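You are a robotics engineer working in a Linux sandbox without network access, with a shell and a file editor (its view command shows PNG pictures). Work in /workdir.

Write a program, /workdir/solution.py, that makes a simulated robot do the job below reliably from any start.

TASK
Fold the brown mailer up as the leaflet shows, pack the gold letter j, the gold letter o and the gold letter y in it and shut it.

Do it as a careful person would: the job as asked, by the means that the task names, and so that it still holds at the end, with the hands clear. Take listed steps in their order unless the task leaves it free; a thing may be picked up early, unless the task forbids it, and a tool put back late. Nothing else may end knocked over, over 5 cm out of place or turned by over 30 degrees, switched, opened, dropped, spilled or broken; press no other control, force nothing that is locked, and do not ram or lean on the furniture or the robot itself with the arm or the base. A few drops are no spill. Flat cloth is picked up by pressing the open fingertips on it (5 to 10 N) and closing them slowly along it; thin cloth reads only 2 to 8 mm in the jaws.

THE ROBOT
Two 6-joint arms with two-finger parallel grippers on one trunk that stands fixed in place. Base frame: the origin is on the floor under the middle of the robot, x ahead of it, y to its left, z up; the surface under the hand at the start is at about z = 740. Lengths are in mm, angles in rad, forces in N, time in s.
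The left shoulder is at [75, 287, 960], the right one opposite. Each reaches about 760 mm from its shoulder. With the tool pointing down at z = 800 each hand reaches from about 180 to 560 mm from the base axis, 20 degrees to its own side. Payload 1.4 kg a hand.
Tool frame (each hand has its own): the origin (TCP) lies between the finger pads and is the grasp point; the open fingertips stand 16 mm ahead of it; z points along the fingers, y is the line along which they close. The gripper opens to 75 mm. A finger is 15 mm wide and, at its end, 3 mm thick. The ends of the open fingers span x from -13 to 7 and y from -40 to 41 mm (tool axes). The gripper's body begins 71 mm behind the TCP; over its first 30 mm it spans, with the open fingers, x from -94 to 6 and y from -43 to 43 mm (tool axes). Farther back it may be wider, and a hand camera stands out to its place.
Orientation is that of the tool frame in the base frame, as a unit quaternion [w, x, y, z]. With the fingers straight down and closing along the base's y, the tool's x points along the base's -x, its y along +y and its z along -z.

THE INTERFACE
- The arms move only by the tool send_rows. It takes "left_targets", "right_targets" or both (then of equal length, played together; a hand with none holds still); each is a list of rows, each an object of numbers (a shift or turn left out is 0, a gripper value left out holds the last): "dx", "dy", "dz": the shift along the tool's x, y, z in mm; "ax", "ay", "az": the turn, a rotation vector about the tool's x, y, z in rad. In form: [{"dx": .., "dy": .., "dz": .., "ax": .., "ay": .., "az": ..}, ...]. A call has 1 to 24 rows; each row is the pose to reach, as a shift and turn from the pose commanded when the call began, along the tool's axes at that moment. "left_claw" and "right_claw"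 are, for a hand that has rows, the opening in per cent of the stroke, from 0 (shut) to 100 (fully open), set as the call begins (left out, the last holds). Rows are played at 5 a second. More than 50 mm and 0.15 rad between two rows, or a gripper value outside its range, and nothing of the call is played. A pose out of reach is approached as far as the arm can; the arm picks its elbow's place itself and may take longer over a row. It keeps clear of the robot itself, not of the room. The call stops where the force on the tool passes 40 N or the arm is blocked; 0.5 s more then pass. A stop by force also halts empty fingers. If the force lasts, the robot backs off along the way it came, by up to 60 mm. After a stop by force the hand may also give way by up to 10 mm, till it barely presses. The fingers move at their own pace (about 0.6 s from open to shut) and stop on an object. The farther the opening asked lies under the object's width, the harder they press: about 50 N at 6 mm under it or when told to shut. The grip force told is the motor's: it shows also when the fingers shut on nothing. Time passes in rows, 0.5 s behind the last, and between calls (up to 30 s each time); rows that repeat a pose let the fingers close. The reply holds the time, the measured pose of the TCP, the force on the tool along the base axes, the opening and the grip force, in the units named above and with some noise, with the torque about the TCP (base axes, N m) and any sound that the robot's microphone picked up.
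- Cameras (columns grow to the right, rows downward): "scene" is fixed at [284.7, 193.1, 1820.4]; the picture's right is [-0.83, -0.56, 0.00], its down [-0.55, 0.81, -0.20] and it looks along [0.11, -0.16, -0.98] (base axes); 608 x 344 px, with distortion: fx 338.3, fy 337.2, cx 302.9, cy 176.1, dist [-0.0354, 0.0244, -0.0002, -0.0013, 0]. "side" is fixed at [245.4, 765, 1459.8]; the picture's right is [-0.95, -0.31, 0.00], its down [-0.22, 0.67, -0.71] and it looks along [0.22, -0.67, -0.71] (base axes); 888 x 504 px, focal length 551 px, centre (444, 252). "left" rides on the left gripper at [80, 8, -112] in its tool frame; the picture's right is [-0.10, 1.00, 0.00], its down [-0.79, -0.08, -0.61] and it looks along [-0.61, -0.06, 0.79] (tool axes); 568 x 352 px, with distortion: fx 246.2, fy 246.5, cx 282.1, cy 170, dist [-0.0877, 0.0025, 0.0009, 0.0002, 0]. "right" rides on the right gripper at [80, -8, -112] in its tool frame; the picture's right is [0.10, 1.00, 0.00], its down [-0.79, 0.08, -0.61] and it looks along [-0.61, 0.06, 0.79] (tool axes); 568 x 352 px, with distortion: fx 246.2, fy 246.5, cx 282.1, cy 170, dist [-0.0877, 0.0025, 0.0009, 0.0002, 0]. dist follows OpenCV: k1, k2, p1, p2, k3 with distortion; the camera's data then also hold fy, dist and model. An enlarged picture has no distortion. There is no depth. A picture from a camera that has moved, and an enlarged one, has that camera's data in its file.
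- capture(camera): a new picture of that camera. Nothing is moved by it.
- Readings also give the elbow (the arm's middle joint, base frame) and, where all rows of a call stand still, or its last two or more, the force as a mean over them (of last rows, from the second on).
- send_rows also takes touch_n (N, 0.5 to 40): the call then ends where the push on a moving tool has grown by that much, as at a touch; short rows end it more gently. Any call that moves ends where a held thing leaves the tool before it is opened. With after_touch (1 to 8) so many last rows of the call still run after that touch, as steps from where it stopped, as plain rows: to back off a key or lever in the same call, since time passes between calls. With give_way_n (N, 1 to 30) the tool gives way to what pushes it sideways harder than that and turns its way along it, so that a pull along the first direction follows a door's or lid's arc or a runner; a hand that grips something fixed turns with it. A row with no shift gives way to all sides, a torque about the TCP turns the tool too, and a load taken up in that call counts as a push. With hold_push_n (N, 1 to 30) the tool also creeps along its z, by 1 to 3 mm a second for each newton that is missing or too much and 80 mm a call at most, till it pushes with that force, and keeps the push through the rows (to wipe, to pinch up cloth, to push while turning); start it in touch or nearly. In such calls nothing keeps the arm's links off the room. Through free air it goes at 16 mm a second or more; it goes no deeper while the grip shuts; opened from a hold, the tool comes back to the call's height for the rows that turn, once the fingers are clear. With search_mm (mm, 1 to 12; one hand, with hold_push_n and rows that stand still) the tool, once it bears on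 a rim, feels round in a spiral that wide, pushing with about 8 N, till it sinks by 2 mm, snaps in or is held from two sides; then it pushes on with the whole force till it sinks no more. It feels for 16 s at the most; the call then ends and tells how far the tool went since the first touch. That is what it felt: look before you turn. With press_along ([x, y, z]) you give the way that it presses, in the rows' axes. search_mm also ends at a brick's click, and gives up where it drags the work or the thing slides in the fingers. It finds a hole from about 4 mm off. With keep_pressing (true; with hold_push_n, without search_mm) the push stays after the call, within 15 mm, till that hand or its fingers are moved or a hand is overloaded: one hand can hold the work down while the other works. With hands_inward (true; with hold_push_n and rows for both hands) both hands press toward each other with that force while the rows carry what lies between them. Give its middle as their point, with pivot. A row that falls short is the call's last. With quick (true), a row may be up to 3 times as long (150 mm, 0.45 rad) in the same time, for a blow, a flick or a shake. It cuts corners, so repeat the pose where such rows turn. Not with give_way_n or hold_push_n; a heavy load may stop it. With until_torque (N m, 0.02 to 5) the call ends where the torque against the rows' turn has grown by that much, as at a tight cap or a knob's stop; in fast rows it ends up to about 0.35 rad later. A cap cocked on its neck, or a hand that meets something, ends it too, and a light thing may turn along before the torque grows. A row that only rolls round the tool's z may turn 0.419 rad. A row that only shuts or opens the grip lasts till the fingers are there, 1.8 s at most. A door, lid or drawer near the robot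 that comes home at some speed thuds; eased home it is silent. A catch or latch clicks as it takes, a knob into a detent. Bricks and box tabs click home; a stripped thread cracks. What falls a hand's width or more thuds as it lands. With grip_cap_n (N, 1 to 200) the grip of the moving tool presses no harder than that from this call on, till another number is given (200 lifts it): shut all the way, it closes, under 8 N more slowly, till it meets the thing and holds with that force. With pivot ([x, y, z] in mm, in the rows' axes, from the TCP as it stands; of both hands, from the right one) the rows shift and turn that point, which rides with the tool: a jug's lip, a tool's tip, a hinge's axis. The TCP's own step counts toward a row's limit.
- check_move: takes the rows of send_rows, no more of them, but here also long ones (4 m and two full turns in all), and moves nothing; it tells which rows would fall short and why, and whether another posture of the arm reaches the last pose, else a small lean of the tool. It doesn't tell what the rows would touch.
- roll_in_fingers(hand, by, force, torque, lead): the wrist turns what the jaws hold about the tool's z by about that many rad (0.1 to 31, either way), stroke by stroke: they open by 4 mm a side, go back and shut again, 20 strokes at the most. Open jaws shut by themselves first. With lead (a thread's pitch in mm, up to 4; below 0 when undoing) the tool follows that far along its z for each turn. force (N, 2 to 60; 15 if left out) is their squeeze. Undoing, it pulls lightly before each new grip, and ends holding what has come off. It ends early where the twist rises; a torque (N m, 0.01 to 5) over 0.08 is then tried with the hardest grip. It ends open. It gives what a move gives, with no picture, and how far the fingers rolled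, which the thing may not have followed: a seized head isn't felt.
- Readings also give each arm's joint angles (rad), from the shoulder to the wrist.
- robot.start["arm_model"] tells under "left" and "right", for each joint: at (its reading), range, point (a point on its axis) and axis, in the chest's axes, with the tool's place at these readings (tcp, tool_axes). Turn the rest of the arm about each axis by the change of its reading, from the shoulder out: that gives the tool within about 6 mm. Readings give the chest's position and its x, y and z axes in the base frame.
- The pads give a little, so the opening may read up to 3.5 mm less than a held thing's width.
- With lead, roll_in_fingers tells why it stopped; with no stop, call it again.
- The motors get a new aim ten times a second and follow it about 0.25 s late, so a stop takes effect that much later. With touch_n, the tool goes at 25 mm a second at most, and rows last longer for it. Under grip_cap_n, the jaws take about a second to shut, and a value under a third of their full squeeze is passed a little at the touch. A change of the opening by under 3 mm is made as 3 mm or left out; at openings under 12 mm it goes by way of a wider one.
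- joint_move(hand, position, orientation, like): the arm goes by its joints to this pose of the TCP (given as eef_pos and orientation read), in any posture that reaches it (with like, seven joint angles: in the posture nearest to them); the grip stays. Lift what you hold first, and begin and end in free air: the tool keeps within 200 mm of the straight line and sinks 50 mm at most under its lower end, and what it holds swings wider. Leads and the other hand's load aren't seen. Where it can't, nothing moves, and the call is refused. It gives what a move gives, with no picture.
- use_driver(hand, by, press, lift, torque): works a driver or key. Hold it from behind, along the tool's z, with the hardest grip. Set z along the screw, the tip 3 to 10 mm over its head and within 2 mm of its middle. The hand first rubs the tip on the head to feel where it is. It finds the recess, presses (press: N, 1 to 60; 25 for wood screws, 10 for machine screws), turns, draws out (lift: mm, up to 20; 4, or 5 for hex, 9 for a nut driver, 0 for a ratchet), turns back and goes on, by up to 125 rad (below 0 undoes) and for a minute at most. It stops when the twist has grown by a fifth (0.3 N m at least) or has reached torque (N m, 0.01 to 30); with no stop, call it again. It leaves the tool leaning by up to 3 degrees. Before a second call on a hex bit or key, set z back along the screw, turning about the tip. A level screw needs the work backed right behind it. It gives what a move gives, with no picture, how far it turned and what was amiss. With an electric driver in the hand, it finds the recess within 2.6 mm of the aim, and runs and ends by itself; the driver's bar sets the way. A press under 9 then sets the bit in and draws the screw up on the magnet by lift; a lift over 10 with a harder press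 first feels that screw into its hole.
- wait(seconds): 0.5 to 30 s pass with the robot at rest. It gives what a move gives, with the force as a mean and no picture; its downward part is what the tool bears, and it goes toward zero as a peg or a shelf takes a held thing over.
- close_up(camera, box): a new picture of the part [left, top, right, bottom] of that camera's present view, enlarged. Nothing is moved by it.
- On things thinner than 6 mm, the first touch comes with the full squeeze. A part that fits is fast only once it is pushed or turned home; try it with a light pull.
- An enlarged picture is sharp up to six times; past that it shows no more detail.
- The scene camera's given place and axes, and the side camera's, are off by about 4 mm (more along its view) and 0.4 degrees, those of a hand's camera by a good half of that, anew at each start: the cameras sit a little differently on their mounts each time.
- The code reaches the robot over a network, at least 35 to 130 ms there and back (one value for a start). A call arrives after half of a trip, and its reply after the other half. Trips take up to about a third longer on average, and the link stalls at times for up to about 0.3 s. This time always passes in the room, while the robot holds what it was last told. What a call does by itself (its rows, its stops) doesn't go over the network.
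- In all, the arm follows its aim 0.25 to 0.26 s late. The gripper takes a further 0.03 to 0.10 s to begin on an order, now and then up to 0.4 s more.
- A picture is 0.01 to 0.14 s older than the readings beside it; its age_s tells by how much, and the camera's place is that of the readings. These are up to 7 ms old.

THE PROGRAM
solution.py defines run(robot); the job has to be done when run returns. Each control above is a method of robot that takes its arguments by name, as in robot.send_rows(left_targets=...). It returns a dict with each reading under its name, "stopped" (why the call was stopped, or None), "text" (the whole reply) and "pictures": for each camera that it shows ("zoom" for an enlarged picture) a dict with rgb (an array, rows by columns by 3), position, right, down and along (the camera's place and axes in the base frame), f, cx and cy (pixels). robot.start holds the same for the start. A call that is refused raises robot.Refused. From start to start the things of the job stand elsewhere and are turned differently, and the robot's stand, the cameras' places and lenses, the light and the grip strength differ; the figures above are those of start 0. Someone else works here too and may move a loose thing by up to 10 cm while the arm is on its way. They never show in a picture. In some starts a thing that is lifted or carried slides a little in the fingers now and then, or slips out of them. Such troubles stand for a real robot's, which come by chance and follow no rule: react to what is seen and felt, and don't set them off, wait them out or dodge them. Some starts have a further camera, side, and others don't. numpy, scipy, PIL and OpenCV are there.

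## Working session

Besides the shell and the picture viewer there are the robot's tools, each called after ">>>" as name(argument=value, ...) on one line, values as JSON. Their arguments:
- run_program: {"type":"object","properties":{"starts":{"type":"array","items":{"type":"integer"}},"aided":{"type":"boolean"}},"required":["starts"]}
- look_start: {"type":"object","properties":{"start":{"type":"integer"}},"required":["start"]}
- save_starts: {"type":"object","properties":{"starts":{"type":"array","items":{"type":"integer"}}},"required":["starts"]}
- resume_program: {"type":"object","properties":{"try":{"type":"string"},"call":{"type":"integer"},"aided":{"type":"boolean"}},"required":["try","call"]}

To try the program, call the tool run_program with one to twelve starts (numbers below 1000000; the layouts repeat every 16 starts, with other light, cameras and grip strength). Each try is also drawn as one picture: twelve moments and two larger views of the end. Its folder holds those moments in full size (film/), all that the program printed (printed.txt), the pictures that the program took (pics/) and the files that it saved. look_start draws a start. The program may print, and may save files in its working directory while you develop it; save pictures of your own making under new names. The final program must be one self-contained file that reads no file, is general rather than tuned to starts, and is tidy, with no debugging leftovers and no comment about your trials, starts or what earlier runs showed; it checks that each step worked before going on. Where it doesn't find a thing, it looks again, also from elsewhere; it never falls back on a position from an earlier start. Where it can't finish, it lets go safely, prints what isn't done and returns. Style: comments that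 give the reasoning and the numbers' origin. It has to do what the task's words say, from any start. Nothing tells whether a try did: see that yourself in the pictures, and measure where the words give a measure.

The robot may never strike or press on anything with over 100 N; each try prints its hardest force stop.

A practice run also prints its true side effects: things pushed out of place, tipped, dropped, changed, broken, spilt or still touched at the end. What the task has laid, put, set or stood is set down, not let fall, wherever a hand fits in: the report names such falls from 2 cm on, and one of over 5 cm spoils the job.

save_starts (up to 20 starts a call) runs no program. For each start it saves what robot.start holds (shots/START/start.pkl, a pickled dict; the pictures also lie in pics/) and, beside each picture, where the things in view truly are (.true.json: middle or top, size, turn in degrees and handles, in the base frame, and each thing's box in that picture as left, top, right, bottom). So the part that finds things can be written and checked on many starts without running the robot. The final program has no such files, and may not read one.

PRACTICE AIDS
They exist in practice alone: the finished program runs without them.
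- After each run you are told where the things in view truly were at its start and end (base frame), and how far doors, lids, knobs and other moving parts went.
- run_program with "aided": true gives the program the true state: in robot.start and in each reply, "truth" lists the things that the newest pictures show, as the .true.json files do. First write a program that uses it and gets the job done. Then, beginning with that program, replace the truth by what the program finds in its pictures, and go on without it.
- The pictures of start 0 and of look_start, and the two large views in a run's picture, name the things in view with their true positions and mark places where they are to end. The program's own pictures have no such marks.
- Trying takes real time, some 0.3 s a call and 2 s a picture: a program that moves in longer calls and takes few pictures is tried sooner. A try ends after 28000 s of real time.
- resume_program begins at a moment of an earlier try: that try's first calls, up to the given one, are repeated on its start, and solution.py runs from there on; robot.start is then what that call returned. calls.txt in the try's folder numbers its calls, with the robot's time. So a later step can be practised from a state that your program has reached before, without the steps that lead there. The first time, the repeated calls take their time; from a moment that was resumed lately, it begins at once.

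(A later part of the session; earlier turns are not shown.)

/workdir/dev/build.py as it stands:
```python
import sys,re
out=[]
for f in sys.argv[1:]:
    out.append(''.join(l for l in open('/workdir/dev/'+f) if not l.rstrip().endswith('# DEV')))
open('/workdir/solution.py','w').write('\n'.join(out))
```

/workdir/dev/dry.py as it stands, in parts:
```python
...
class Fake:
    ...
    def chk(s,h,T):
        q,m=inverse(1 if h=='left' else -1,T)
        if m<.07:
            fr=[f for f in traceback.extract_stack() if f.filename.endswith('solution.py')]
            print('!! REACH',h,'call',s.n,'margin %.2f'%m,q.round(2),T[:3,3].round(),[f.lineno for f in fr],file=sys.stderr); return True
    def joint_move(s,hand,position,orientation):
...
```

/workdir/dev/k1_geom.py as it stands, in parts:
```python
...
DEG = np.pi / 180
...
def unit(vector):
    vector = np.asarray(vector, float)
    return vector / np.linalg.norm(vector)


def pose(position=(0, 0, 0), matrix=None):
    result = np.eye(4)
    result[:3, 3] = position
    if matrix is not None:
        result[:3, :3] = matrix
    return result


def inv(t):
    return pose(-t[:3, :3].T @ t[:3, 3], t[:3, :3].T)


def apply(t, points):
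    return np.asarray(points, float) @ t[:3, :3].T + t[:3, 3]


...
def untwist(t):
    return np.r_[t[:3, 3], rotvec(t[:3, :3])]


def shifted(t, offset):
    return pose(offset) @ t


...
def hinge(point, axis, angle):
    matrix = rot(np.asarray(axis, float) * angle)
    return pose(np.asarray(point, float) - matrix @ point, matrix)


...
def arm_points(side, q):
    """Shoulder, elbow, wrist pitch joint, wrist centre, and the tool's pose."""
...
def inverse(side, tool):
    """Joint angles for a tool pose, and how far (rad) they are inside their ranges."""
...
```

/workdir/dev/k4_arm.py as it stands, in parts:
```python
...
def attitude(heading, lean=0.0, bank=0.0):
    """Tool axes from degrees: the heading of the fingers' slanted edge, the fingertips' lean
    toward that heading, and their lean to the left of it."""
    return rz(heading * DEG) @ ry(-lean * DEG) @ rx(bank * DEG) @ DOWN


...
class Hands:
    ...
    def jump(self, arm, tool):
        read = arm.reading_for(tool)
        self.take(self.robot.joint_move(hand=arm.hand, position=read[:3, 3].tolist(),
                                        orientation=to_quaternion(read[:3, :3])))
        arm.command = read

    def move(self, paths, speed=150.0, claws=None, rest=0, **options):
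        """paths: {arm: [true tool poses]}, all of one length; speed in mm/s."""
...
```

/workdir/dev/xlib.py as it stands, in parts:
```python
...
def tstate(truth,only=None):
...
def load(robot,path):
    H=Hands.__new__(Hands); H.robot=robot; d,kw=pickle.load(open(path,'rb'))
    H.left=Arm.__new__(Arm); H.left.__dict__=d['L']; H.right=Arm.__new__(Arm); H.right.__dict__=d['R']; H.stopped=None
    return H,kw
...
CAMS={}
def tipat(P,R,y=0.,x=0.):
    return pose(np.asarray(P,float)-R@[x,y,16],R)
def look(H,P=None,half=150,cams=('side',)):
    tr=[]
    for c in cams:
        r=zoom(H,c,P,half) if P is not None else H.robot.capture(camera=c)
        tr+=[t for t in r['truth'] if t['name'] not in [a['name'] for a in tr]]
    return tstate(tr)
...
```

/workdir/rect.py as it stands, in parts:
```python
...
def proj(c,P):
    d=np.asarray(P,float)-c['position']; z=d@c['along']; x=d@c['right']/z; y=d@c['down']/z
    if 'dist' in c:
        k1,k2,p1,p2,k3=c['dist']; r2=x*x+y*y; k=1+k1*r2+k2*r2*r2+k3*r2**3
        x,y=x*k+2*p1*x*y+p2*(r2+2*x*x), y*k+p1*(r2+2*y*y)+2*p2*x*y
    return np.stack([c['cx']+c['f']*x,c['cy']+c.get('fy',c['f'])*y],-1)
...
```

View /workdir/pics/m.png

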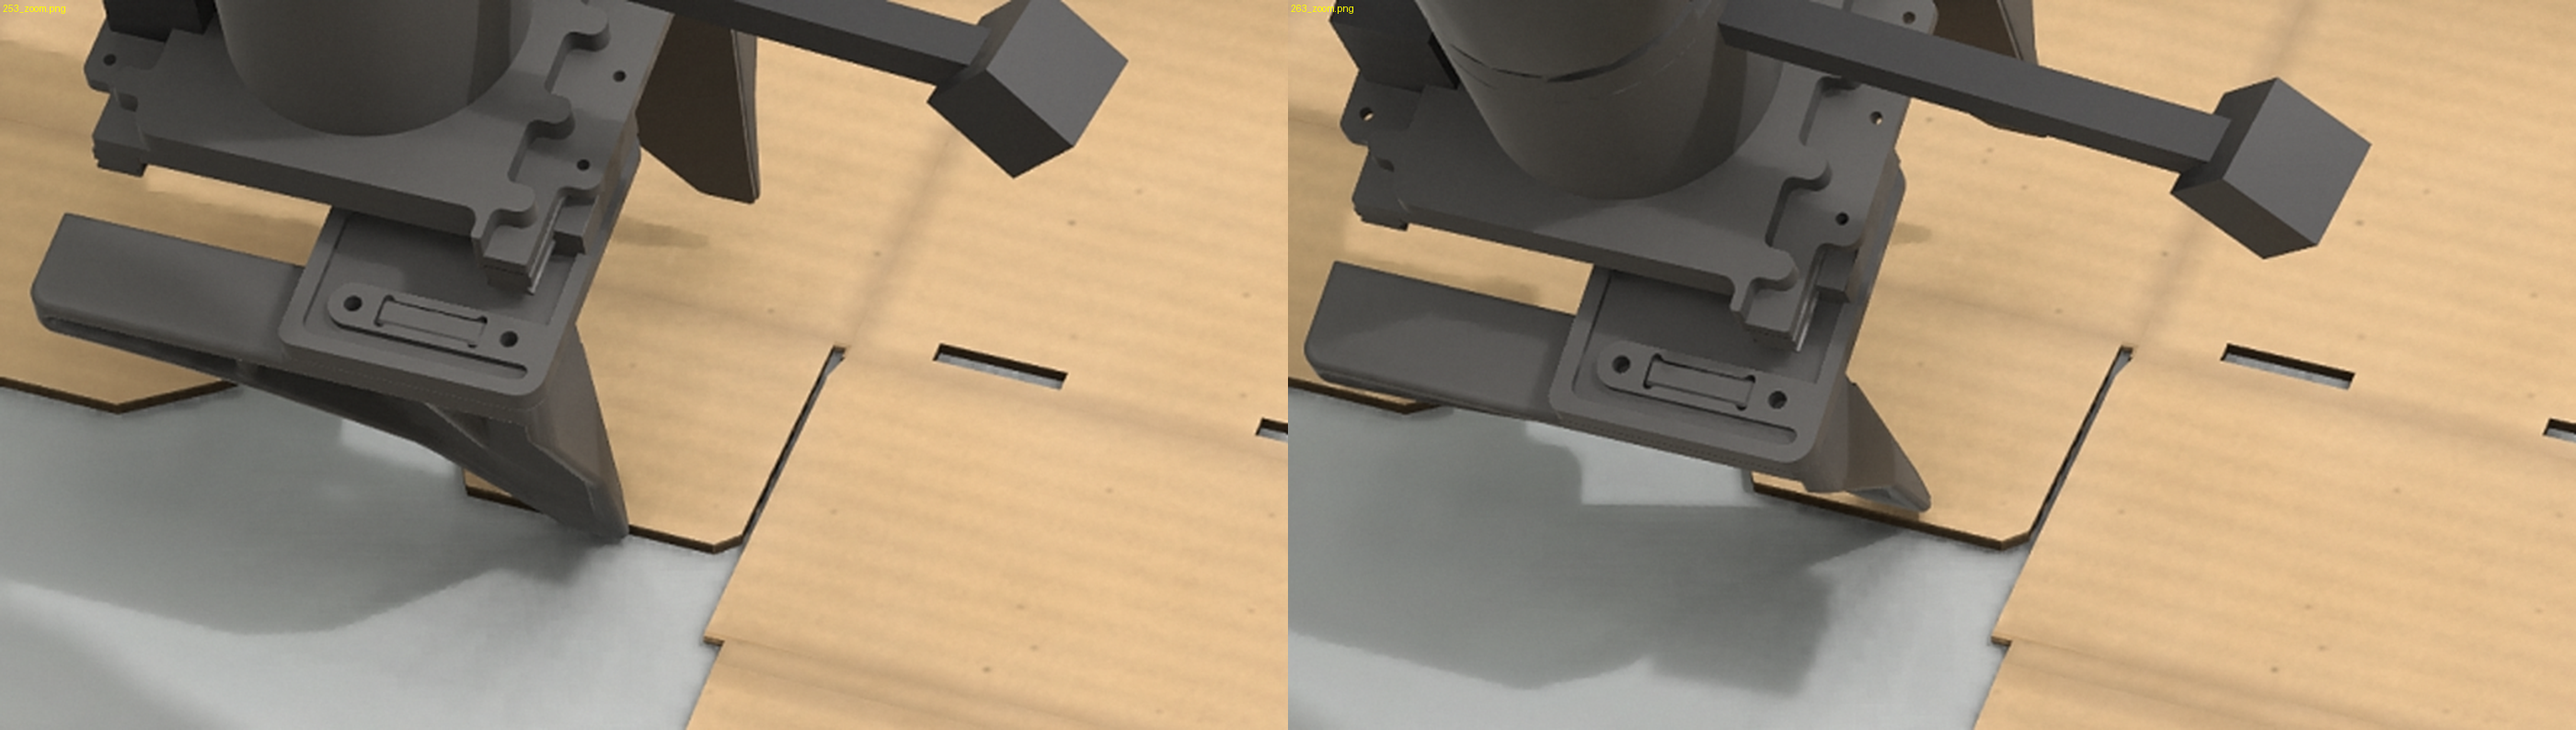

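```bash
cd /workdir/dev; cat > fitclear.py <<'E'
import pickle,re
from k1_geom import *
np.set_printoptions(precision=0,suppress=True,linewidth=200)
P=pickle.load(open('../runs/012_start10/probe.pkl','rb'))
D=[]
for kind,A,Z,Rp,claw,text in P:
    m=re.search(r'fall short: row 3 \(row 3: the arm would meet (the robot.s body|the other arm); short by ([\d.]+) mm and ([\d.]+)',text)
    if not m: print(kind,text[:110]); continue
    d=unit(A[:3,3]-Z[:3,3]); T=shifted(Z,d*float(m.group(2)))
    D.append((kind,m.group(1),T,Rp,claw))
pickle.dump(D,open('clear.pkl','wb'))
for kind,w,T,Rp,claw in D[:45]:
    q,mg=inverse(1,T); pts,_=arm_points(1,q)
    print(w[4:9],'tcp',T[:3,3],'cam',apply(T,[86,8,-120]),'motor',apply(T,[-44,0,-100]),'wc',pts[3],'wp',pts[2],'fb',apply(T,[[-94,70,-55],[-94,-70,-55]])[:,0].min().round())
E
python3 fitclear.py
```

```text
hand every row is in reach
hand left hand would fall short: row 2, 3 (row 2: the arm would meet the robot's body; short by 15.0 mm and 0.07 ra
hand every row is in reach
hand every row is in reach
robot tcp [179. -44. 839.] cam [111.  30. 948.] motor [235.  -6. 925.] wc [244.  23. 984.] wp [ 231.   43. 1054.] fb 271.0
robot tcp [201. 140. 853.] cam [131.  45. 942.] motor [228. 133. 958.] wc [ 226.  109. 1020.] wp [ 238.   95. 1092.] fb 214.0
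robot tcp [228.  55. 796.] cam [247. 190. 853.] motor [225.  71. 905.] wc [227. 106. 961.] wp [ 207.  129. 1028.] fb 150.0
robot tcp [284. 177. 818.] cam [306. 232. 953.] motor [233. 134. 904.] wc [215. 129. 968.] wp [ 209.  136. 1041.] fb 162.0
robot tcp [197. 203. 808.] cam [104. 253. 911.] motor [235. 240. 903.] wc [231. 265. 964.] wp [ 221.  267. 1038.] fb 287.0
robot tcp [197.  68. 793.] cam [117.  96. 914.] motor [235.  43. 892.] wc [234.  36. 958.] wp [ 237.   32. 1032.] fb 258.0
robot tcp [199. -21. 842.] cam [148. -72. 970.] motor [250.   4. 935.] wc [ 261.    2. 1001.] wp [ 266.   -5. 1074.] fb 238.0
robot tcp [261.  31. 756.] cam [252. 134. 861.] motor [225.   5. 856.] wc [206.  17. 918.] wp [197.  36. 989.] fb 161.0
robot tcp [201. 153. 783.] cam [205. 244. 900.] motor [268. 133. 867.] wc [295. 143. 927.] wp [312. 131. 998.] fb 231.0
robot tcp [194. 225. 796.] cam [ 91. 204. 899.] motor [220. 228. 902.] wc [210. 224. 967.] wp [ 202.  227. 1041.] fb 258.0
robot tcp [217. 273. 779.] cam [141. 296. 904.] motor [239. 215. 869.] wc [232. 195. 932.] wp [ 236.  193. 1006.] fb 240.0
robot tcp [246. 147. 778.] cam [160. 213. 879.] motor [219.  95. 871.] wc [188.  87. 929.] wp [ 182.   97. 1002.] fb 206.0
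robot tcp [215.  -6. 782.] cam [243. 131. 829.] motor [242.  12. 886.] wc [257.  49. 939.] wp [ 241.   69. 1009.] fb 168.0
robot tcp [205. 146. 782.] cam [ 91. 152. 875.] motor [215. 109. 884.] wc [194.  94. 945.] wp [ 196.   92. 1019.] fb 258.0
robot tcp [215.   1. 795.] cam [ 97.  17. 882.] motor [216. -39. 897.] wc [190. -53. 956.] wp [ 192.  -59. 1030.] fb 255.0
robot tcp [243. 178. 780.] cam [344. 213. 882.] motor [251. 120. 872.] wc [275. 104. 932.] wp [298.  83. 999.] fb 155.0
robot tcp [211. 292. 835.] cam [167. 379. 946.] motor [230. 264. 939.] wc [ 227.  270. 1005.] wp [ 223.  271. 1079.] fb 199.0
robot tcp [244. 258. 806.] cam [184. 321. 926.] motor [225. 199. 896.] wc [203. 187. 957.] wp [ 194.  195. 1030.] fb 194.0
robot tcp [208.  14. 847.] cam [176. 154. 881.] motor [213.  48. 950.] wc [ 207.   91. 1001.] wp [ 180.  128. 1059.] fb 168.0
robot tcp [195. 274. 832.] cam [107. 181. 906.] motor [224. 236. 931.] wc [218. 200. 986.] wp [ 234.  190. 1058.] fb 235.0
robot tcp [211. 185. 829.] cam [119. 186. 945.] motor [234. 244. 917.] wc [225. 267. 979.] wp [ 210.  270. 1051.] fb 244.0
robot tcp [261. 146. 814.] cam [232. 245. 920.] motor [214. 115. 907.] wc [188. 123. 967.] wp [ 173.  143. 1037.] fb 162.0
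robot tcp [206. -19. 858.] cam [217.  89. 959.] motor [202. -42. 965.] wc [ 201.  -28. 1030.] wp [ 196.  -15. 1102.] fb 130.0
robot tcp [193. 292. 815.] cam [145. 283. 954.] motor [251. 239. 890.] wc [264. 214. 951.] wp [ 288.  204. 1020.] fb 256.0
robot tcp [233.  18. 814.] cam [197.  76. 945.] motor [237. -43. 904.] wc [229. -56. 969.] wp [ 234.  -65. 1042.] fb 194.0
robot tcp [207. 204. 760.] cam [277. 289. 859.] motor [247. 161. 852.] wc [276. 161. 911.] wp [300. 145. 980.] fb 159.0
robot tcp [219. 269. 834.] cam [150. 388. 889.] motor [212. 285. 942.] wc [193. 315. 998.] wp [ 174.  313. 1070.] fb 191.0
robot tcp [213. -25. 846.] cam [128. -26. 966.] motor [228.  49. 924.] wc [217.  78. 983.] wp [ 198.  106. 1048.] fb 222.0
robot tcp [214. 186. 785.] cam [120. 251. 879.] motor [247. 215. 885.] wc [240. 240. 946.] wp [ 224.  245. 1019.] fb 285.0
robot tcp [268. 226. 760.] cam [167. 224. 868.] motor [298. 228. 865.] wc [290. 227. 931.] wp [ 281.  230. 1004.] fb 347.0
robot tcp [187. 121. 859.] cam [112. 116. 986.] motor [230.  72. 946.] wc [ 231.   49. 1009.] wp [ 243.   31. 1079.] fb 250.0
robot tcp [233. 118. 839.] cam [216. 260. 879.] motor [204. 145. 942.] wc [187. 185. 991.] wp [ 153.  216. 1049.] fb 145.0
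robot tcp [196. -27. 842.] cam [ 71. -37. 919.] motor [196. -71. 942.] wc [169. -92. 999.] wp [ 174. -109. 1071.] fb 252.0
robot tcp [241. 223. 803.] cam [151. 267. 912.] motor [223. 159. 890.] wc [196. 141. 948.] wp [ 193.  145. 1021.] fb 217.0
robot tcp [206. 198. 837.] cam [166. 334. 879.] motor [230. 234. 937.] wc [230. 277. 988.] wp [ 223.  278. 1061.] fb 199.0
robot tcp [208.  92. 750.] cam [182. 210. 836.] motor [253. 100. 849.] wc [265. 126. 909.] wp [257. 133. 982.] fb 222.0
robot tcp [206. 293. 857.] cam [117. 190. 916.] motor [192. 286. 965.] wc [ 169.  261. 1022.] wp [ 153.  267. 1094.] fb 175.0
robot tcp [216. 117. 845.] cam [ 88. 152. 910.] motor [193.  81. 946.] wc [ 156.   73. 1000.] wp [ 153.   81. 1074.] fb 230.0
robot tcp [174. 150. 760.] cam [ 95. 120. 881.] motor [223. 125. 855.] wc [227. 107. 918.] wp [239.  93. 990.] fb 268.0
robot tcp [212. 100. 797.] cam [192. 148. 935.] motor [253.  44. 881.] wc [265.  30. 945.] wp [ 277.   15. 1016.] fb 215.0
robot tcp [191. 189. 841.] cam [120. 165. 968.] motor [236. 128. 919.] wc [239.  96. 977.] wp [ 259.   74. 1045.] fb 254.0
robot tcp [203. 299. 789.] cam [121. 222. 884.] motor [239. 281. 890.] wc [237. 256. 952.] wp [ 242.  255. 1026.] fb 249.0
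robot tcp [250. 104. 815.] cam [239. 199. 927.] motor [219.  69. 914.] wc [202.  76. 978.] wp [ 194.   89. 1050.] fb 157.0
robot tcp [210.  17. 845.] cam [278. 127. 916.] motor [232.   9. 952.] wc [ 253.   30. 1011.] wp [ 250.   34. 1085.] fb 141.0
robot tcp [207. -20. 827.] cam [ 96. -18. 925.] motor [218. -69. 924.] wc [199. -90. 984.] wp [ 204. -105. 1056.] fb 256.0
```

```bash
cd /workdir/dev; cat > fitclear2.py <<'E'
import pickle
from k1_geom import *
np.set_printoptions(precision=1,suppress=True,linewidth=200)
D=pickle.load(open('clear.pkl','rb'))
B=[d for d in D if d[0]=='beam' and 'body' in d[1]]
s=np.linspace(0,1,25)[:,None]
def pts(T,side=1):
    q,_=inverse(side,T); return arm_points(side,q)[0]
def seg(a,b): return np.array(a)*(1-s)+np.array(b)*s
def boxd(p,X,Z0,Z1):
    return np.hypot(np.maximum(p[:,0]-X,0),np.maximum(np.maximum(Z0-p[:,2],p[:,2]-Z1),0))
def f(x):
    out=[]
    for _,_,T,_,_ in B:
        a=apply(T,seg([x[3],0,x[4]],[x[5],0,x[6]]))
        out.append(boxd(a,x[0],x[1],x[2]).min()-x[7])
    return np.array(out)
best=None
rng=np.random.default_rng(0)
for i in range(12):
    r=least_squares(f,np.array([60,850,920,0,0,-44,-160,130])+rng.normal(size=8)*15,loss='soft_l1',f_scale=2)
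    if best is None or r.cost<best.cost: best=r
print(best.x,best.cost,np.sort(best.fun))
Hh=[d for d in D if d[0]=='hand' and 'other' in d[1]]
print(len(Hh))
def g(x,sel):
    out=[]
    for _,_,T,Rp,claw in sel:
        a=apply(T,seg([x[0],0,x[1]],[x[2],0,x[3]])); b=apply(Rp,seg([x[0],0,x[1]],[x[2],0,x[3]]))
        out.append(np.linalg.norm(a[:,None]-b[None],axis=2).min()-x[4])
    return np.array(out)
for claw in (0,75):
    sel=[d for d in Hh if d[4]==claw]
    r=least_squares(g,[0,0,-44,-160,100],args=(sel,),loss='soft_l1',f_scale=2)
    print(claw,r.x,np.sort(r.fun))
E
python3 fitclear2.py
```

```text
[ 166.9  833.   853.7  -38.9  -44.2   10.9 -188.5   65.8] 1035.1030632322304 [-34.2 -30.5 -23.8 -21.5 -18.8 -18.6 -17.2 -14.5 -12.1  -9.8  -9.4  -9.3  -8.7  -8.2  -7.7  -7.7  -7.5  -7.3  -6.4  -5.4  -5.2  -5.   -4.3  -3.8  -3.4  -3.3  -3.2  -2.7  -2.   -1.8  -1.5  -1.4   0.2
   0.4   0.5   0.6   0.6   0.8   0.9   0.9   1.3   1.5   1.5   1.8   2.4   3.    3.6   3.7   3.7   4.1   4.2   4.4   4.9   4.9   5.2   5.5   5.6   6.1   6.2   7.7   8.5   8.7  11.1  12.8  16.3  17.6
  33.9  36.4  36.5  37.7]
116
0 [ -48.1 -160.2  -41.9 -191.6  130.1] [-21.  -14.7 -12.9 -11.9 -11.2 -10.3  -7.4  -7.1  -6.8  -6.2  -6.2  -6.   -5.8  -5.7  -5.2  -4.9  -4.6  -4.4  -4.   -3.7  -3.6  -3.6  -3.5  -3.4  -3.3  -3.   -3.   -2.1  -1.7  -1.7  -1.6  -1.5  -1.5
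  -1.5  -1.1  -1.1  -1.1  -1.   -0.4  -0.2  -0.1   0.3   0.8   1.4   1.5   1.8   2.9   3.2   3.2   4.    4.3   4.7   4.7   4.8   5.2   5.2   5.2   5.3   5.7   6.    6.5   6.5   7.7   8.    8.    8.
   8.3   9.    9.3   9.8  11.   11.6  14.4  14.8  14.8  30.1  34.3]
75 [ -46.2 -164.7  -46.9 -194.7  133.6] [-12.3 -12.3 -11.2 -10.4  -9.   -6.8  -5.7  -5.3  -5.3  -4.9  -4.8  -4.3  -4.1  -2.8  -2.7  -1.6  -1.6  -0.6  -0.3  -0.1   0.8   0.9   1.1   1.7   2.1   2.5   2.8   2.8   4.2   4.5   6.2   7.2   8.2
   9.6   9.8  12.2  13.1  13.8  29.4]
```

```bash
cd /workdir/dev; cat > fitclear3.py <<'E'
import pickle
from k1_geom import *
np.set_printoptions(precision=1,suppress=True,linewidth=200)
D=pickle.load(open('clear.pkl','rb'))
B=[d for d in D if d[0]=='beam' and 'body' in d[1]]
Hh=[d for d in D if d[0]=='hand' and 'other' in d[1]]
s=np.linspace(0,1,15)[:,None]
def seg(a,b): return np.array(a)*(1-s)+np.array(b)*s
def boxd(p,X,Z0,Z1):
    return np.hypot(np.maximum(p[:,0]-X,0),np.maximum(np.maximum(Z0-p[:,2],p[:,2]-Z1),0))
rng=np.random.default_rng(1)
# K spheres on the hand
for K in (1,2,3):
  def f(x):
    out=[]
    for _,_,T,_,_ in B:
        S=x[2:].reshape(-1,4)
        out.append((boxd(apply(T,S[:,:3]),130,x[0],x[1])-S[:,3]).min())
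    return np.array(out)
  best=None
  for i in range(25):
    x0=np.r_[800,900,np.concatenate([[rng.uniform(-60,60),rng.normal()*10,rng.uniform(-160,0),rng.uniform(40,80)] for k in range(K)])]
    r=least_squares(f,x0,loss='soft_l1',f_scale=2,max_nfev=60)
    if best is None or r.cost<best.cost: best=r
  print(K,best.x,best.cost,np.percentile(best.fun,[0,5,25,50,75,95,100]))
E
python3 fitclear3.py
```

```text
1 [841.3 840.4 -40.    3.5 -59.7 112. ] 1061.6908086614237 [-21.5 -16.5  -5.7   0.1   5.6  35.   68.3]
2 [ 832.6  844.9  -41.4    2.   -55.6  109.    85.9   16.8 -145.9   53.8] 533.9907620637086 [-20.2 -13.3  -3.7   0.    3.8   9.6  11.2]
3 [ 798.6  849.2   84.7   18.1 -150.    53.4   -6.   -45.1  -49.2   56.8  -54.7   12.8  -59.4  113.1] 352.0647004688696 [-22.6  -7.6  -3.1  -0.1   2.7   6.3  12.2]
```

```bash
cd /workdir; cat rect.py; python3 - <<'E'
import json,glob
for f in sorted(glob.glob('shots/0/pics/*.true.json')):
    d=json.load(open(f)); print(f,[ (t['name']) for t in (d if isinstance(d,list) else d.get('things',d))])
E
```

```text
import json,cv2,numpy as np
def load(p):
    c=json.load(open(p+'.json')); c={k:(np.array(v) if isinstance(v,list) else v) for k,v in c.items()}
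    c['rgb']=cv2.imread(p+'.png')[:,:,::-1].copy(); return c
def proj(c,P):
    d=np.asarray(P,float)-c['position']; z=d@c['along']; x=d@c['right']/z; y=d@c['down']/z
    if 'dist' in c:
        k1,k2,p1,p2,k3=c['dist']; r2=x*x+y*y; k=1+k1*r2+k2*r2*r2+k3*r2**3
        x,y=x*k+2*p1*x*y+p2*(r2+2*x*x), y*k+p1*(r2+2*y*y)+2*p2*x*y
    return np.stack([c['cx']+c['f']*x,c['cy']+c.get('fy',c['f'])*y],-1)
if __name__=='__main__':
    c=load('runs/002_start0/pics/006_zoom')
    a=np.radians(-3.6); S=3
    u,v=np.meshgrid(np.arange(-160,350,1/S),np.arange(270,-270,-1/S))
    P=np.stack([359+u*np.cos(a)-v*np.sin(a),178+u*np.sin(a)+v*np.cos(a),0*u+743],-1)
    m=proj(c,P).astype(np.float32)
    im=cv2.remap(c['rgb'],m[...,0],m[...,1],cv2.INTER_CUBIC)
    im=np.clip(im*1.5,0,255).astype(np.uint8)
    for g in range(-150,350,50):
        cv2.line(im,((g+160)*S,0),((g+160)*S,15),(255,0,0)); cv2.putText(im,str(g),((g+160)*S,30),0,.5,(255,0,0))
    cv2.imwrite('pics/m.png',im[:,:,::-1])
shots/0/pics/000_left.true.json ['brown mailer', 'gold letter j', 'brown mailer inside', 'gold letter o', 'gold letter y', 'brown mailer right front ear', 'brown mailer front wall', 'brown mailer right outer wall', 'order board', 'brown mailer right wall top', 'brown mailer right inner wall', 'brown mailer right back ear', 'brown mailer back wall', 'brown mailer left front ear', 'brown mailer left outer wall', 'brown mailer right lid wing']
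shots/0/pics/000_right.true.json ['brown mailer', 'gold letter j', 'brown mailer inside', 'gold letter o', 'gold letter y', 'brown mailer right front ear', 'brown mailer front wall', 'brown mailer right outer wall', 'order board', 'brown mailer right wall top', 'brown mailer right inner wall', 'brown mailer right back ear', 'brown mailer back wall', 'brown mailer left front ear', 'brown mailer left outer wall', 'brown mailer right lid wing']
shots/0/pics/000_scene.true.json ['brown mailer', 'gold letter j', 'brown mailer inside', 'gold letter o', 'gold letter y', 'brown mailer right front ear', 'brown mailer front wall', 'brown mailer right outer wall', 'order board', 'brown mailer right wall top', 'brown mailer right inner wall', 'brown mailer right back ear', 'brown mailer back wall', 'brown mailer left front ear', 'brown mailer left outer wall', 'brown mailer right lid wing']
shots/0/pics/000_side.true.json ['brown mailer', 'gold letter j', 'brown mailer inside', 'gold letter o', 'gold letter y', 'brown mailer right front ear', 'brown mailer front wall', 'brown mailer right outer wall', 'order board', 'brown mailer right wall top', 'brown mailer right inner wall', 'brown mailer right back ear', 'brown mailer back wall', 'brown mailer left front ear', 'brown mailer left outer wall', 'brown mailer right lid wing']
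```

```bash
cd /workdir; cat > top16.py <<'E'
from rect import *
ims=[]
for s in range(16):
    c=load(f'shots/{s}/pics/000_scene'); S=.42
    # x up, y left
    y,x=np.meshgrid(np.arange(650,-650,-1/S),np.arange(1000,50,-1/S))
    m=proj(c,np.stack([x,y,0*x+740],-1)).astype(np.float32)
    im=cv2.remap(c['rgb'],m[...,0],m[...,1],cv2.INTER_CUBIC)
    for g in range(100,1000,100):
        r=int((1000-g)*S); cv2.line(im,(0,r),(8,r),(255,0,0)); cv2.putText(im,str(g//100),(9,r+3),0,.35,(255,0,0))
    for g in range(-600,601,100):
        r=int((650-g)*S); cv2.line(im,(r,0),(r,8),(255,0,0)); cv2.putText(im,str(g//100),(r-4,18),0,.35,(255,0,0))
    cv2.putText(im,str(s),(im.shape[1]-30,im.shape[0]-8),0,.6,(255,255,0),2)
    ims.append(im)
cv2.imwrite('pics/m.png',np.vstack([np.hstack(ims[i:i+4]) for i in range(0,16,4)])[:,:,::-1])
E
python3 top16.py
```

```text
(no output)
```

View /workdir/pics/m.png

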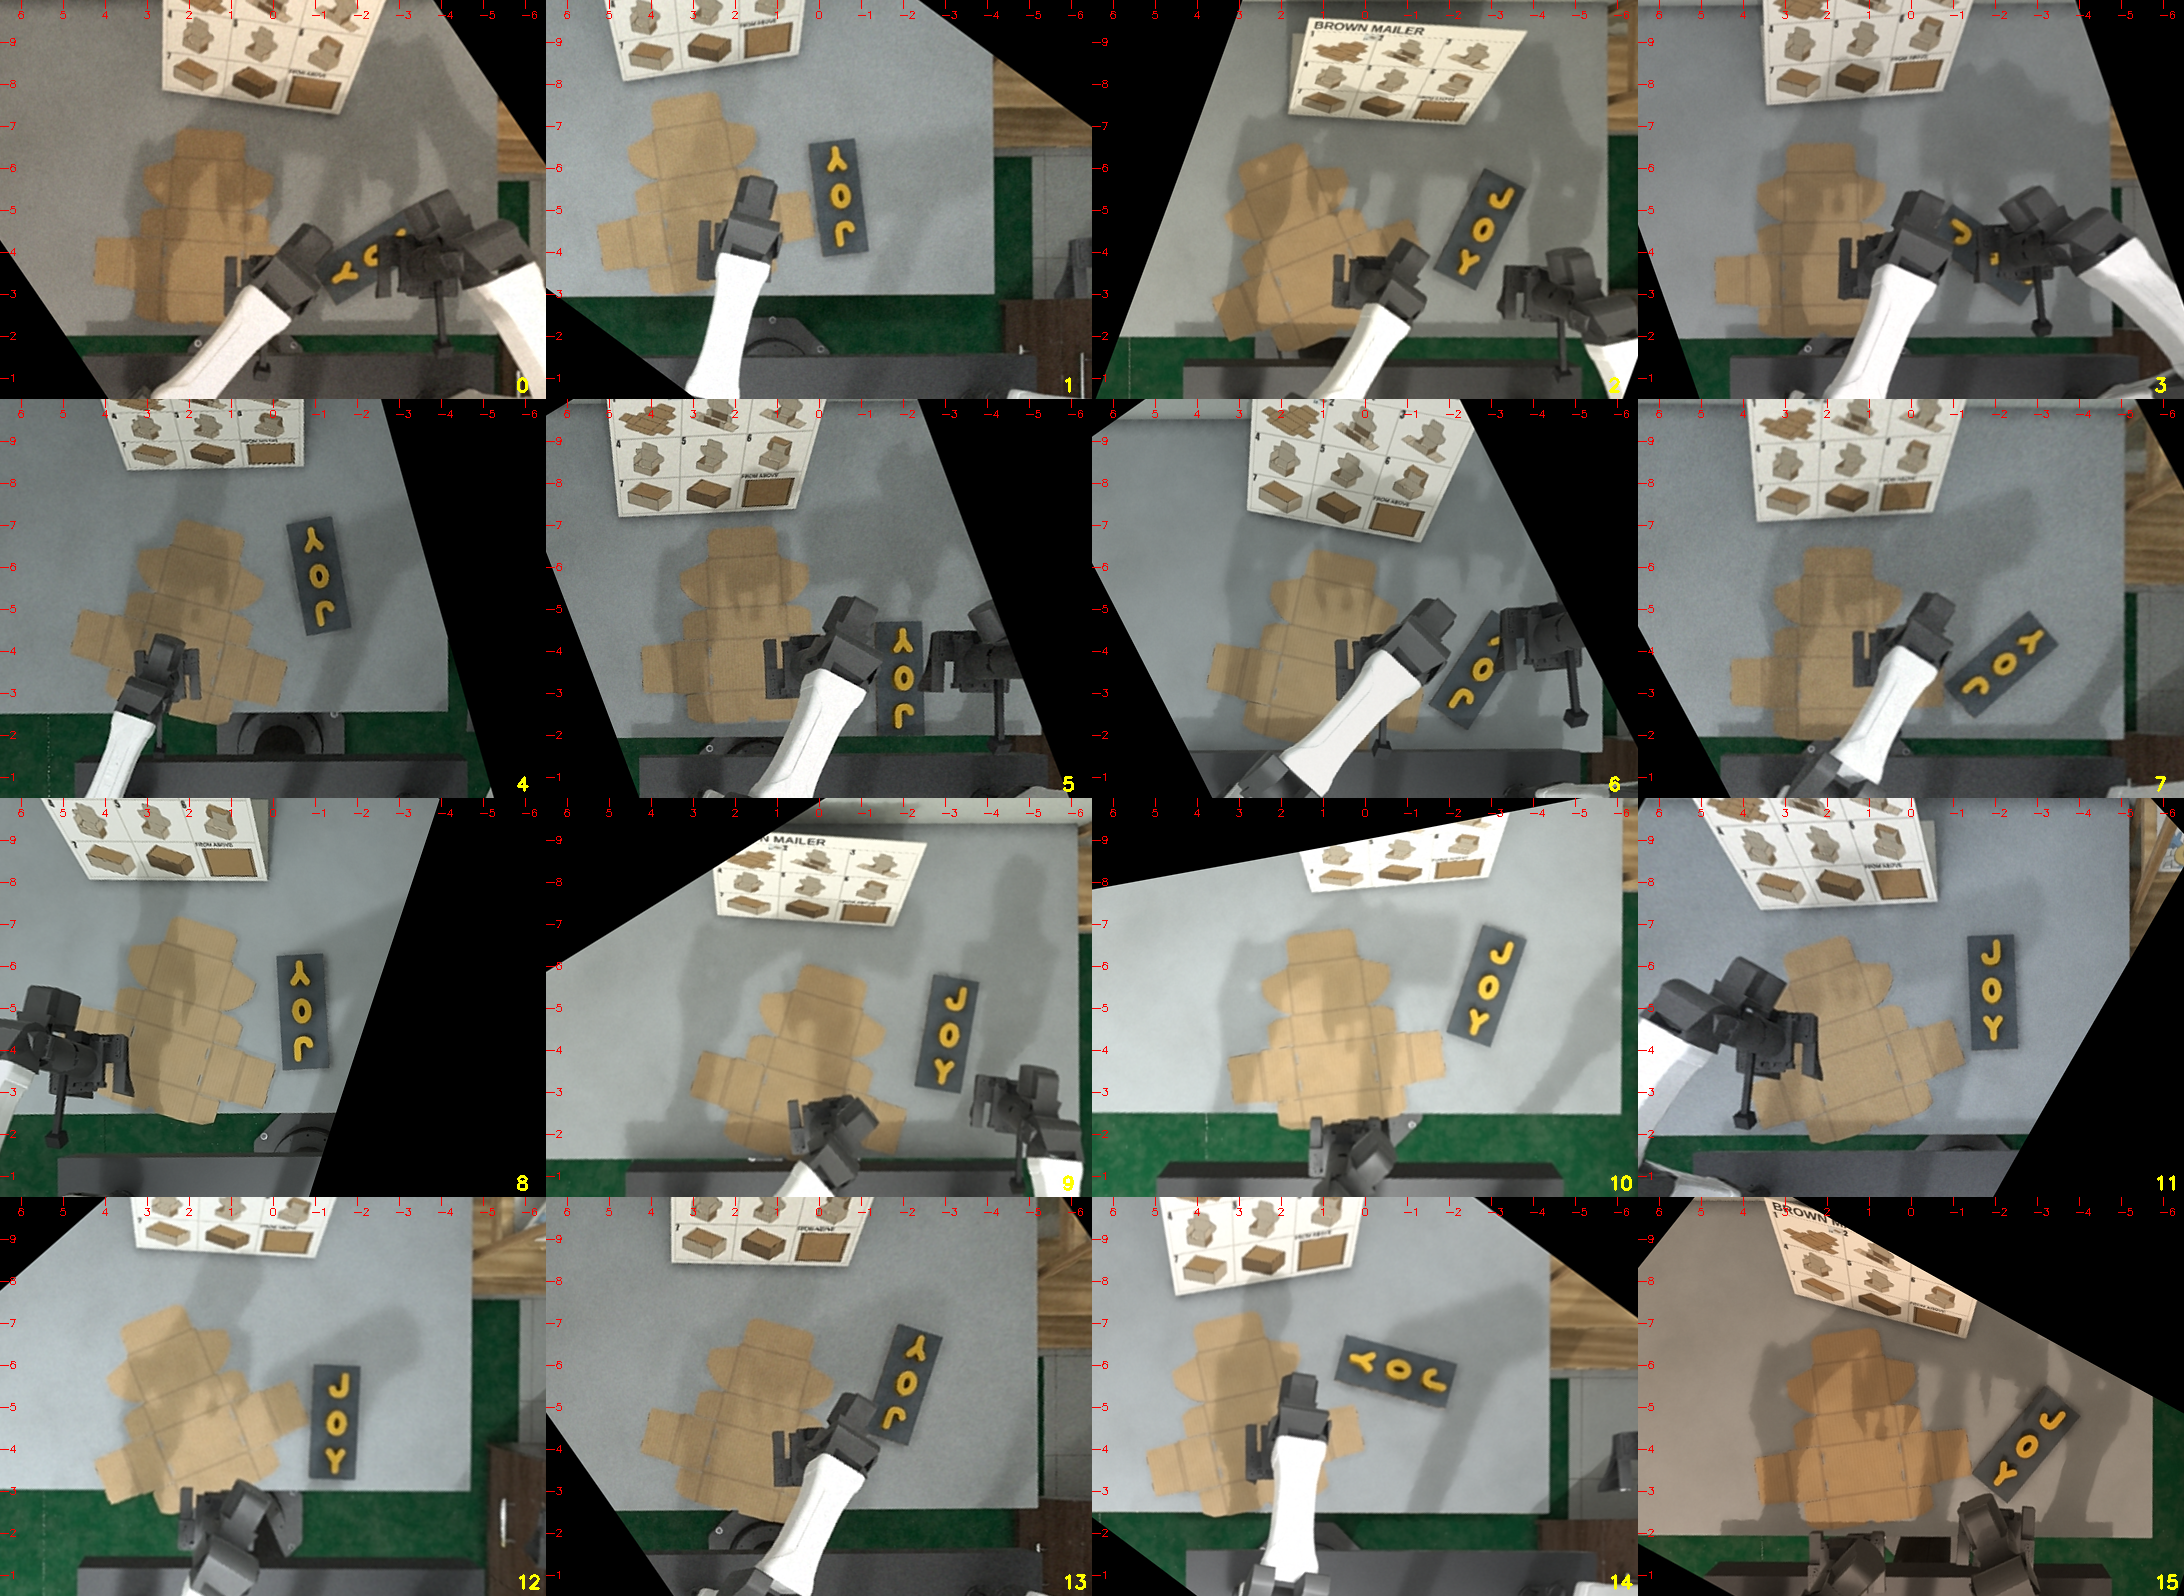

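```bash
cd /workdir/dev
python3 - <<'E'
import re
s=open('dry.py').read()
s=s.replace("""        if m<.07:""","""        S=np.array([[85,18,-150,53],[-6,-45,-49,57],[-55,13,-59,113],[-6,45,-49,57]]); p=apply(T,S[:,:3]*[1,1 if h=='left' else -1,1])
        b=(np.hypot(np.maximum(p[:,0]-130,0),np.maximum(np.maximum(800-p[:,2],p[:,2]-850),0))-S[:,3]).min()
        o=s.T['left' if h=='right' else 'right']; w=np.array([[-46,0,z] for z in(-160,-178,-195)])
        d=np.linalg.norm(apply(T,w)[:,None]-apply(o,w)[None],axis=2).min()-135
        if m<.07 or b<5 or d<10:""").replace("'margin %.2f'%m","'margin %.2f beam %.0f hands %.0f'%(m,b,d)")
open('dry.py','w').write(s)
E
cat > x3.py <<'E'
from xlib import *  # DEV
def run(robot):
    H,kw=load(robot,'/workdir/runs/005_start10/cal.pkl'); box=kw['box']; CAMS.update(kw['cams'])
    L,Rr=H.left,H.right
    def go(T,sp=40,claw=None,only='box F Li Lt Lo',tag='',**o):
        H.move({L:[box@T]},speed=sp,claws=None if claw is None else {L:claw},**o)
        e=untwist((inv(box)@L.tool)@inv(T)); t=inv(box)@L.tool
        print(tag,'err',apply(t,[0,0,16])-apply(T,[0,0,16]),np.degrees(e[3:]),'F',box[:3,:3].T@L.force,'w',L.width,H.reply['left_grasp_force'],H.stopped or '',tstate(H.reply['truth'],only))
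    def straddle(C,ax,T0,only,top=50):
        H.jump(L,box@shifted(T0,[0,0,80])); H.move({L:[box@shifted(T0,[0,0,10])]},claws={L:75})
        out=np.cross(ax,[0,0,-1.])
        out=-out if out@C<0 else out
        go(shifted(T0,out*3+[0,0,6]),only=only,tag='above')
        go(shifted(T0,out*3+[0,0,-2]),only=only,tag='down')
        go(shifted(T0,out*-2+[0,0,-2]),only=only,tag='in')
        go(shifted(T0,[0,0,-12]),only=only,tag='press')
        go(shifted(T0,[0,0,-12]),claw=0,grip_cap_n=5,rest=4,only=only,tag='grip')
        for a in (4,8,15,25,35,top): go(shifted(hinge(C,ax,a*DEG)@T0,[0,0,-12]),only=only,tag=a)
        look(H,apply(box,C+[0,0,30]),90)
        T=hinge(C,ax,top*DEG)@T0
        go(T,claw=75,grip_cap_n=200,only=only,tag='open'); go(T@pose([0,0,-30]),only=only,tag='away'); go(shifted(T@pose([0,0,-30]),[0,0,80]),sp=150,only=only,tag='away')
    straddle(np.array([0,180.1,1.5]),np.array([1.,0,0]),tipat([0,252.5,1.],attitude(0,0,-2.3),37.5),'box Li Lt Lo')
    C=np.array([-61.5,45,1.5]); ax=np.array([0,1.,0])
    straddle(C,ax,tipat([-136,45,1.],attitude(-90,0,2.3),-37.5),'box F')
    print(look(H,apply(box,C+[0,0,30]),150))
E
python3 build.py k1_geom.py k2_model.py k3_vision.py k4_arm.py xlib.py x3.py; python3 dry.py 10 ../runs/005_start10/cal.pkl
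```

```text
!! REACH left call 16 margin 0.02 beam 146 hands 513 [-0.5  0.7  1.5  1.5 -0.6 -0.8] [335. 227. 880.] [536, 535, 520, 443]
!! REACH left call 31 margin 0.06 beam 93 hands 533 [-0.6  1.1  1.3  1.5  0.5  1. ] [276.  95. 777.] [538, 535, 520, 443]
!! REACH left call 32 margin 0.02 beam 99 hands 530 [-0.6  1.1  1.2  1.5  0.5  1.1] [282.  96. 788.] [538, 535, 520, 443]
!! REACH left call 33 margin -0.15 beam 117 hands 521 [-0.6  1.1  1.1  1.7  0.5  1.1] [299.  98. 830.] [538, 535, 520, 443]
dry ok
```

```bash
cd /workdir/dev; sed -i 's/attitude(0,0,-2.3),37.5)/attitude(0,12,-2.3),37.5)/; s/attitude(-90,0,2.3),-37.5)/attitude(-90,15,2.3),-37.5)/; s/go(shifted(T@pose(\[0,0,-30\]),\[0,0,80\]),sp=150/go(shifted(T0,[0,0,110]),sp=150/' x3.py; python3 build.py k1_geom.py k2_model.py k3_vision.py k4_arm.py xlib.py x3.py; python3 dry.py 10 ../runs/005_start10/cal.pkl
```

```text
dry ok
```

>>> resume_program(try="runs/005_start10", call=38, aided=true)

```text
start 10: the program ran to its end; ended at 85 s after 35 calls; force stops 0; side effects: none; picture: runs/013_start10/film.png
truly, at the start (base frame, mm): brown mailer middle [358.0, 60.0, 741.0], turned -82.0 degrees; gold letter j middle [638.0, -323.0, 757.0], turned -109.0 degrees; brown mailer inside top [362.0, 60.0, 743.0], turned -82.0 degrees; gold letter o middle [554.0, -295.0, 757.0], turned -109.0 degrees; gold letter y middle [471.0, -267.0, 757.0], turned -109.0 degrees; brown mailer front wall middle [260.0, 46.0, 741.0], turned to 0.0 degrees (shut 90.0, open 0.0); brown mailer right front ear middle [278.0, -75.0, 741.0], turned to 0.0 degrees (shut 90.0, open 0.0); brown mailer right outer wall middle [376.0, -75.0, 741.0], turned to 0.0 degrees (shut 90.0, open 0.0); brown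 mailer left front ear middle [245.0, 168.0, 741.0], turned to -0.0 degrees (shut 90.0, open 0.0); brown mailer right wall top middle [382.0, -116.0, 741.0], turned to 0.0 degrees (shut 90.0, open 0.0); brown mailer left outer wall middle [340.0, 194.0, 741.0], turned to 0.0 degrees (shut 90.0, open 0.0); brown mailer back wall middle [456.0, 73.0, 741.0], turned to -0.0 degrees (shut 90.0, open 0.0); brown mailer right back ear middle [471.0, -49.0, 741.0], turned to 0.0 degrees (shut 90.0, open 0.0); brown mailer right inner wall middle [387.0, -156.0, 741.0], turned to 0.0 degrees (shut 90.0, open 0.0); brown mailer left wall top middle [335.0, 235.0, 741.0], turned to 0.0 degrees (shut 90.0, open 0.0); brown mailer left back ear middle [439.0, 194.0, 741.0], turned to 0.0 degrees (shut 90.0, open 0.0)
truly, at the end (base frame, mm): brown mailer middle [358.0, 60.0, 742.0], turned -81.0 degrees; gold letter j middle [638.0, -323.0, 757.0], turned -109.0 degrees; brown mailer inside top [362.0, 61.0, 743.0], turned -81.0 degrees; gold letter o middle [554.0, -295.0, 757.0], turned -109.0 degrees; gold letter y middle [471.0, -267.0, 757.0], turned -109.0 degrees; brown mailer front wall middle [261.0, 45.0, 742.0], turned to 0.0 degrees (shut 90.0, open 0.0); brown mailer left front ear middle [243.0, 167.0, 742.0], turned to 0.1 degrees (shut 90.0, open 0.0); brown mailer left outer wall middle [337.0, 195.0, 742.0], turned to 0.1 degrees (shut 90.0, open 0.0); brown mailer left wall top middle [331.0, 235.0, 742.0], turned to -1.3 degrees (shut 90.0, open 0.0); brown mailer right front ear middle [280.0, -76.0, 742.0], turned to 0.4 degrees (shut 90.0, open 0.0); brown mailer left inner wall middle [325.0, 275.0, 744.0], turned to 5.8 degrees (shut 90.0, open 0.0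); brown mailer back wall middle [456.0, 76.0, 742.0], turned to -0.0 degrees (shut 90.0, open 0.0); brown mailer left back ear middle [436.0, 197.0, 742.0], turned to 0.2 degrees (shut 90.0, open 0.0); brown mailer right outer wall middle [379.0, -74.0, 742.0], turned to 0.1 degrees (shut 90.0, open 0.0); brown mailer right wall top middle [385.0, -114.0, 742.0], turned to -0.1 degrees (shut 90.0, open 0.0); brown mailer right back ear middle [473.0, -46.0, 742.0], turned to 0.2 degrees (shut 90.0, open 0.0)
truly, parts that move: brown mailer front wall turns from 90 (shut) to 0 (open) degrees: 0 at the start, 0 to 14.9 on the way, 0 at the end; brown mailer right front ear turns from 90 (shut) to 0 (open) degrees: 0 at the start, 0 to 0.4 on the way, 0.4 at the end; brown mailer right outer wall turns from 90 (shut) to 0 (open) degrees: 0 at the start, 0 to 0.6 on the way, 0.1 at the end; brown mailer left front ear turns from 90 (shut) to 0 (open) degrees: -0 at the start, -0 to 0.1 on the way, 0.1 at the end; brown mailer right wall top turns from 90 (shut) to 0 (open) degrees: 0 at the start, -0.1 to 0 on the way, -0.1 at the end; brown mailer left outer wall turns from 90 (shut) to 0 (open) degrees: 0 at the start, -0.1 to 0.1 on the way, 0.1 at the end; brown mailer back wall turns from 90 (shut) to 0 (open) degrees: -0 at the start, -0.1 to -0 on the way, -0 at the end; brown mailer right back ear turns from 90 (shut) to 0 (open) degrees: 0 at the start, 0 to 0.2 on the way, 0.2 at the end
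-0 Lt=-0
4 err [ 0.8  0.8 12.8] [-0.5  0.1 -0. ] F [-2.9  4.3 18. ] w 72.9 6.4  box[358, 60, 742] y8 t0 Li=3 Lo=-0 Lt=-0
8 err [ 0.6  0.4 13. ] [-0.6  0.2 -0. ] F [-2.3  2.8 16.6] w 72.9 5.5  box[358, 60, 742] y8 t0 Li=7 Lo=-0 Lt=0
15 err [ 0.6  0.2 13.7] [-0.3  0.2 -0. ] F [-3.2  2.7 15.8] w 72.9 4.9  box[358, 60, 742] y8 t0 Li=12 Lo=-0 Lt=3
25 err [ 0.6 -0.4 14.8] [0.2 0.1 0. ] F [-2.4  0.3 13.7] w 72.5 3.5  box[358, 60, 742] y8 t0 Li=18 Lo=-0 Lt=7
35 err [ 2.6 -1.2 11.3] [ 0.7 -0.4 -1. ] F [-1.6 -1.2  8.8] w 55.1 0.0  box[358, 62, 742] y7 t0 Li=5 Lo=0 Lt=-2
50 err [0.7 0.1 0.5] [ 0.1 -0.   0. ] F [-1.   1.7  1.5] w 21.1 0.1  box[357, 65, 742] y7 t0 Li=5 Lo=0 Lt=-2
open err [-1.9  8.9  7.6] [ 2.7  1.  -1. ] F [0.3 0.1 1.3] w 74.7 0.0  box[357, 63, 742] y7 t0 Li=4 Lo=-0 Lt=-2
away err [-0.9  3.3 -2.6] [ 0.3  0.4 -0.2] F [ 0.4  0.8 -0.6] w 75.1 0.0  box[358, 59, 742] y8 t0 Li=5 Lo=0 Lt=-2
away err [1.  0.2 0.2] [ 0.2 -0.3  0.3] F [ 1.  -0.5 -0.2] w 75.1 0.0  box[358, 59, 742] y8 t0 Li=5 Lo=0 Lt=-2
above err [ 0.9 -0.4  0.3] [-0.4 -0.3 -0.1] F [ 0.3 -0.5  1.3] w 75.1 0.1  box[358, 59, 742] y8 t0 F=0
down err [0.6 0.2 3.7] [-0.2 -0.1  0. ] F [-2.8  1.1  5.6] w 74.7 0.1  box[358, 59, 742] y8 t0 F=0
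in err [-3.   0.8  4. ] [0.3 0.3 0.1] F [-2.9  1.1  6.4] w 74.7 0.0  box[358, 59, 742] y8 t0 F=0
press err [-1.1  0.7 12.9] [0.3 0.2 0.1] F [-4.5  1.3 17. ] w 74.7 0.1  box[358, 59, 742] y8 t0 F=0
grip err [-3.3 -1.1 13.5] [ 0.4  0.2 -0.3] F [-5.   1.4 17.2] w 61.0 6.7  box[360, 60, 742] y8 t0 F=1
4 err [-3.  -1.3 13.4] [ 0.1 -0.3 -0.1] F [-5.8  1.8 15.4] w 61.0 7.2  box[361, 60, 742] y9 t0 F=4
8 err [-2.9 -1.4 13.8] [ 0.1 -0.4 -0.1] F [-4.6  2.9 14.5] w 61.0 6.4  box[361, 60, 742] y9 t0 F=8
15 err [-2.4 -1.  14.8] [ 0.3 -0.1 -0.1] F [-2.8  2.3 10.7] w 61.0 6.4  box[361, 60, 741] y9 t0 F=15
25 err [ 1.5 -3.   8.6] [-0.4 -0.2  0.4] F [-0.1  0.6  3.6] w 40.0 0.1  box[358, 60, 742] y9 t0 F=0
35 err [ 1.3 -1.2  2.3] [-0.3 -0.2  0.2] F [ 1.2 -2.2  0. ] w 18.5 0.1  box[356, 60, 742] y9 t0 F=0
50 err [-0.8 -0.3  0.7] [-0.  -0.4 -0.2] F [-3.7  1.9  0.9] w 0.0 45.8  box[356, 60, 742] y9 t0 F=0
open err [-8.4  1.   6.5] [1.1 2.5 0.7] F [ 1.4 -0.6  0.6] w 74.7 0.0  box[357, 60, 742] y9 t0 F=0
away err [-0.1 -1.4  0.3] [ 0.  -0.2  0. ] F [ 0.5 -0.6  0.1] w 75.1 0.1  box[358, 60, 742] y9 t0 F=0
away err [ 0.8  0.6 -0.9] [ 0.   0.3 -0.1] F [ 3.3 -1.1 -0.2] w 75.1 0.0  box[358, 60, 742] y9 t0 F=0
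box[358, 60, 742] y9 t0 B=-0 F=0 Lbe=0 Lfe=0 Li=6 Lo=0 Lt=-1 Rbe=0 Rfe=0 Ro=0 Rt=-0
```

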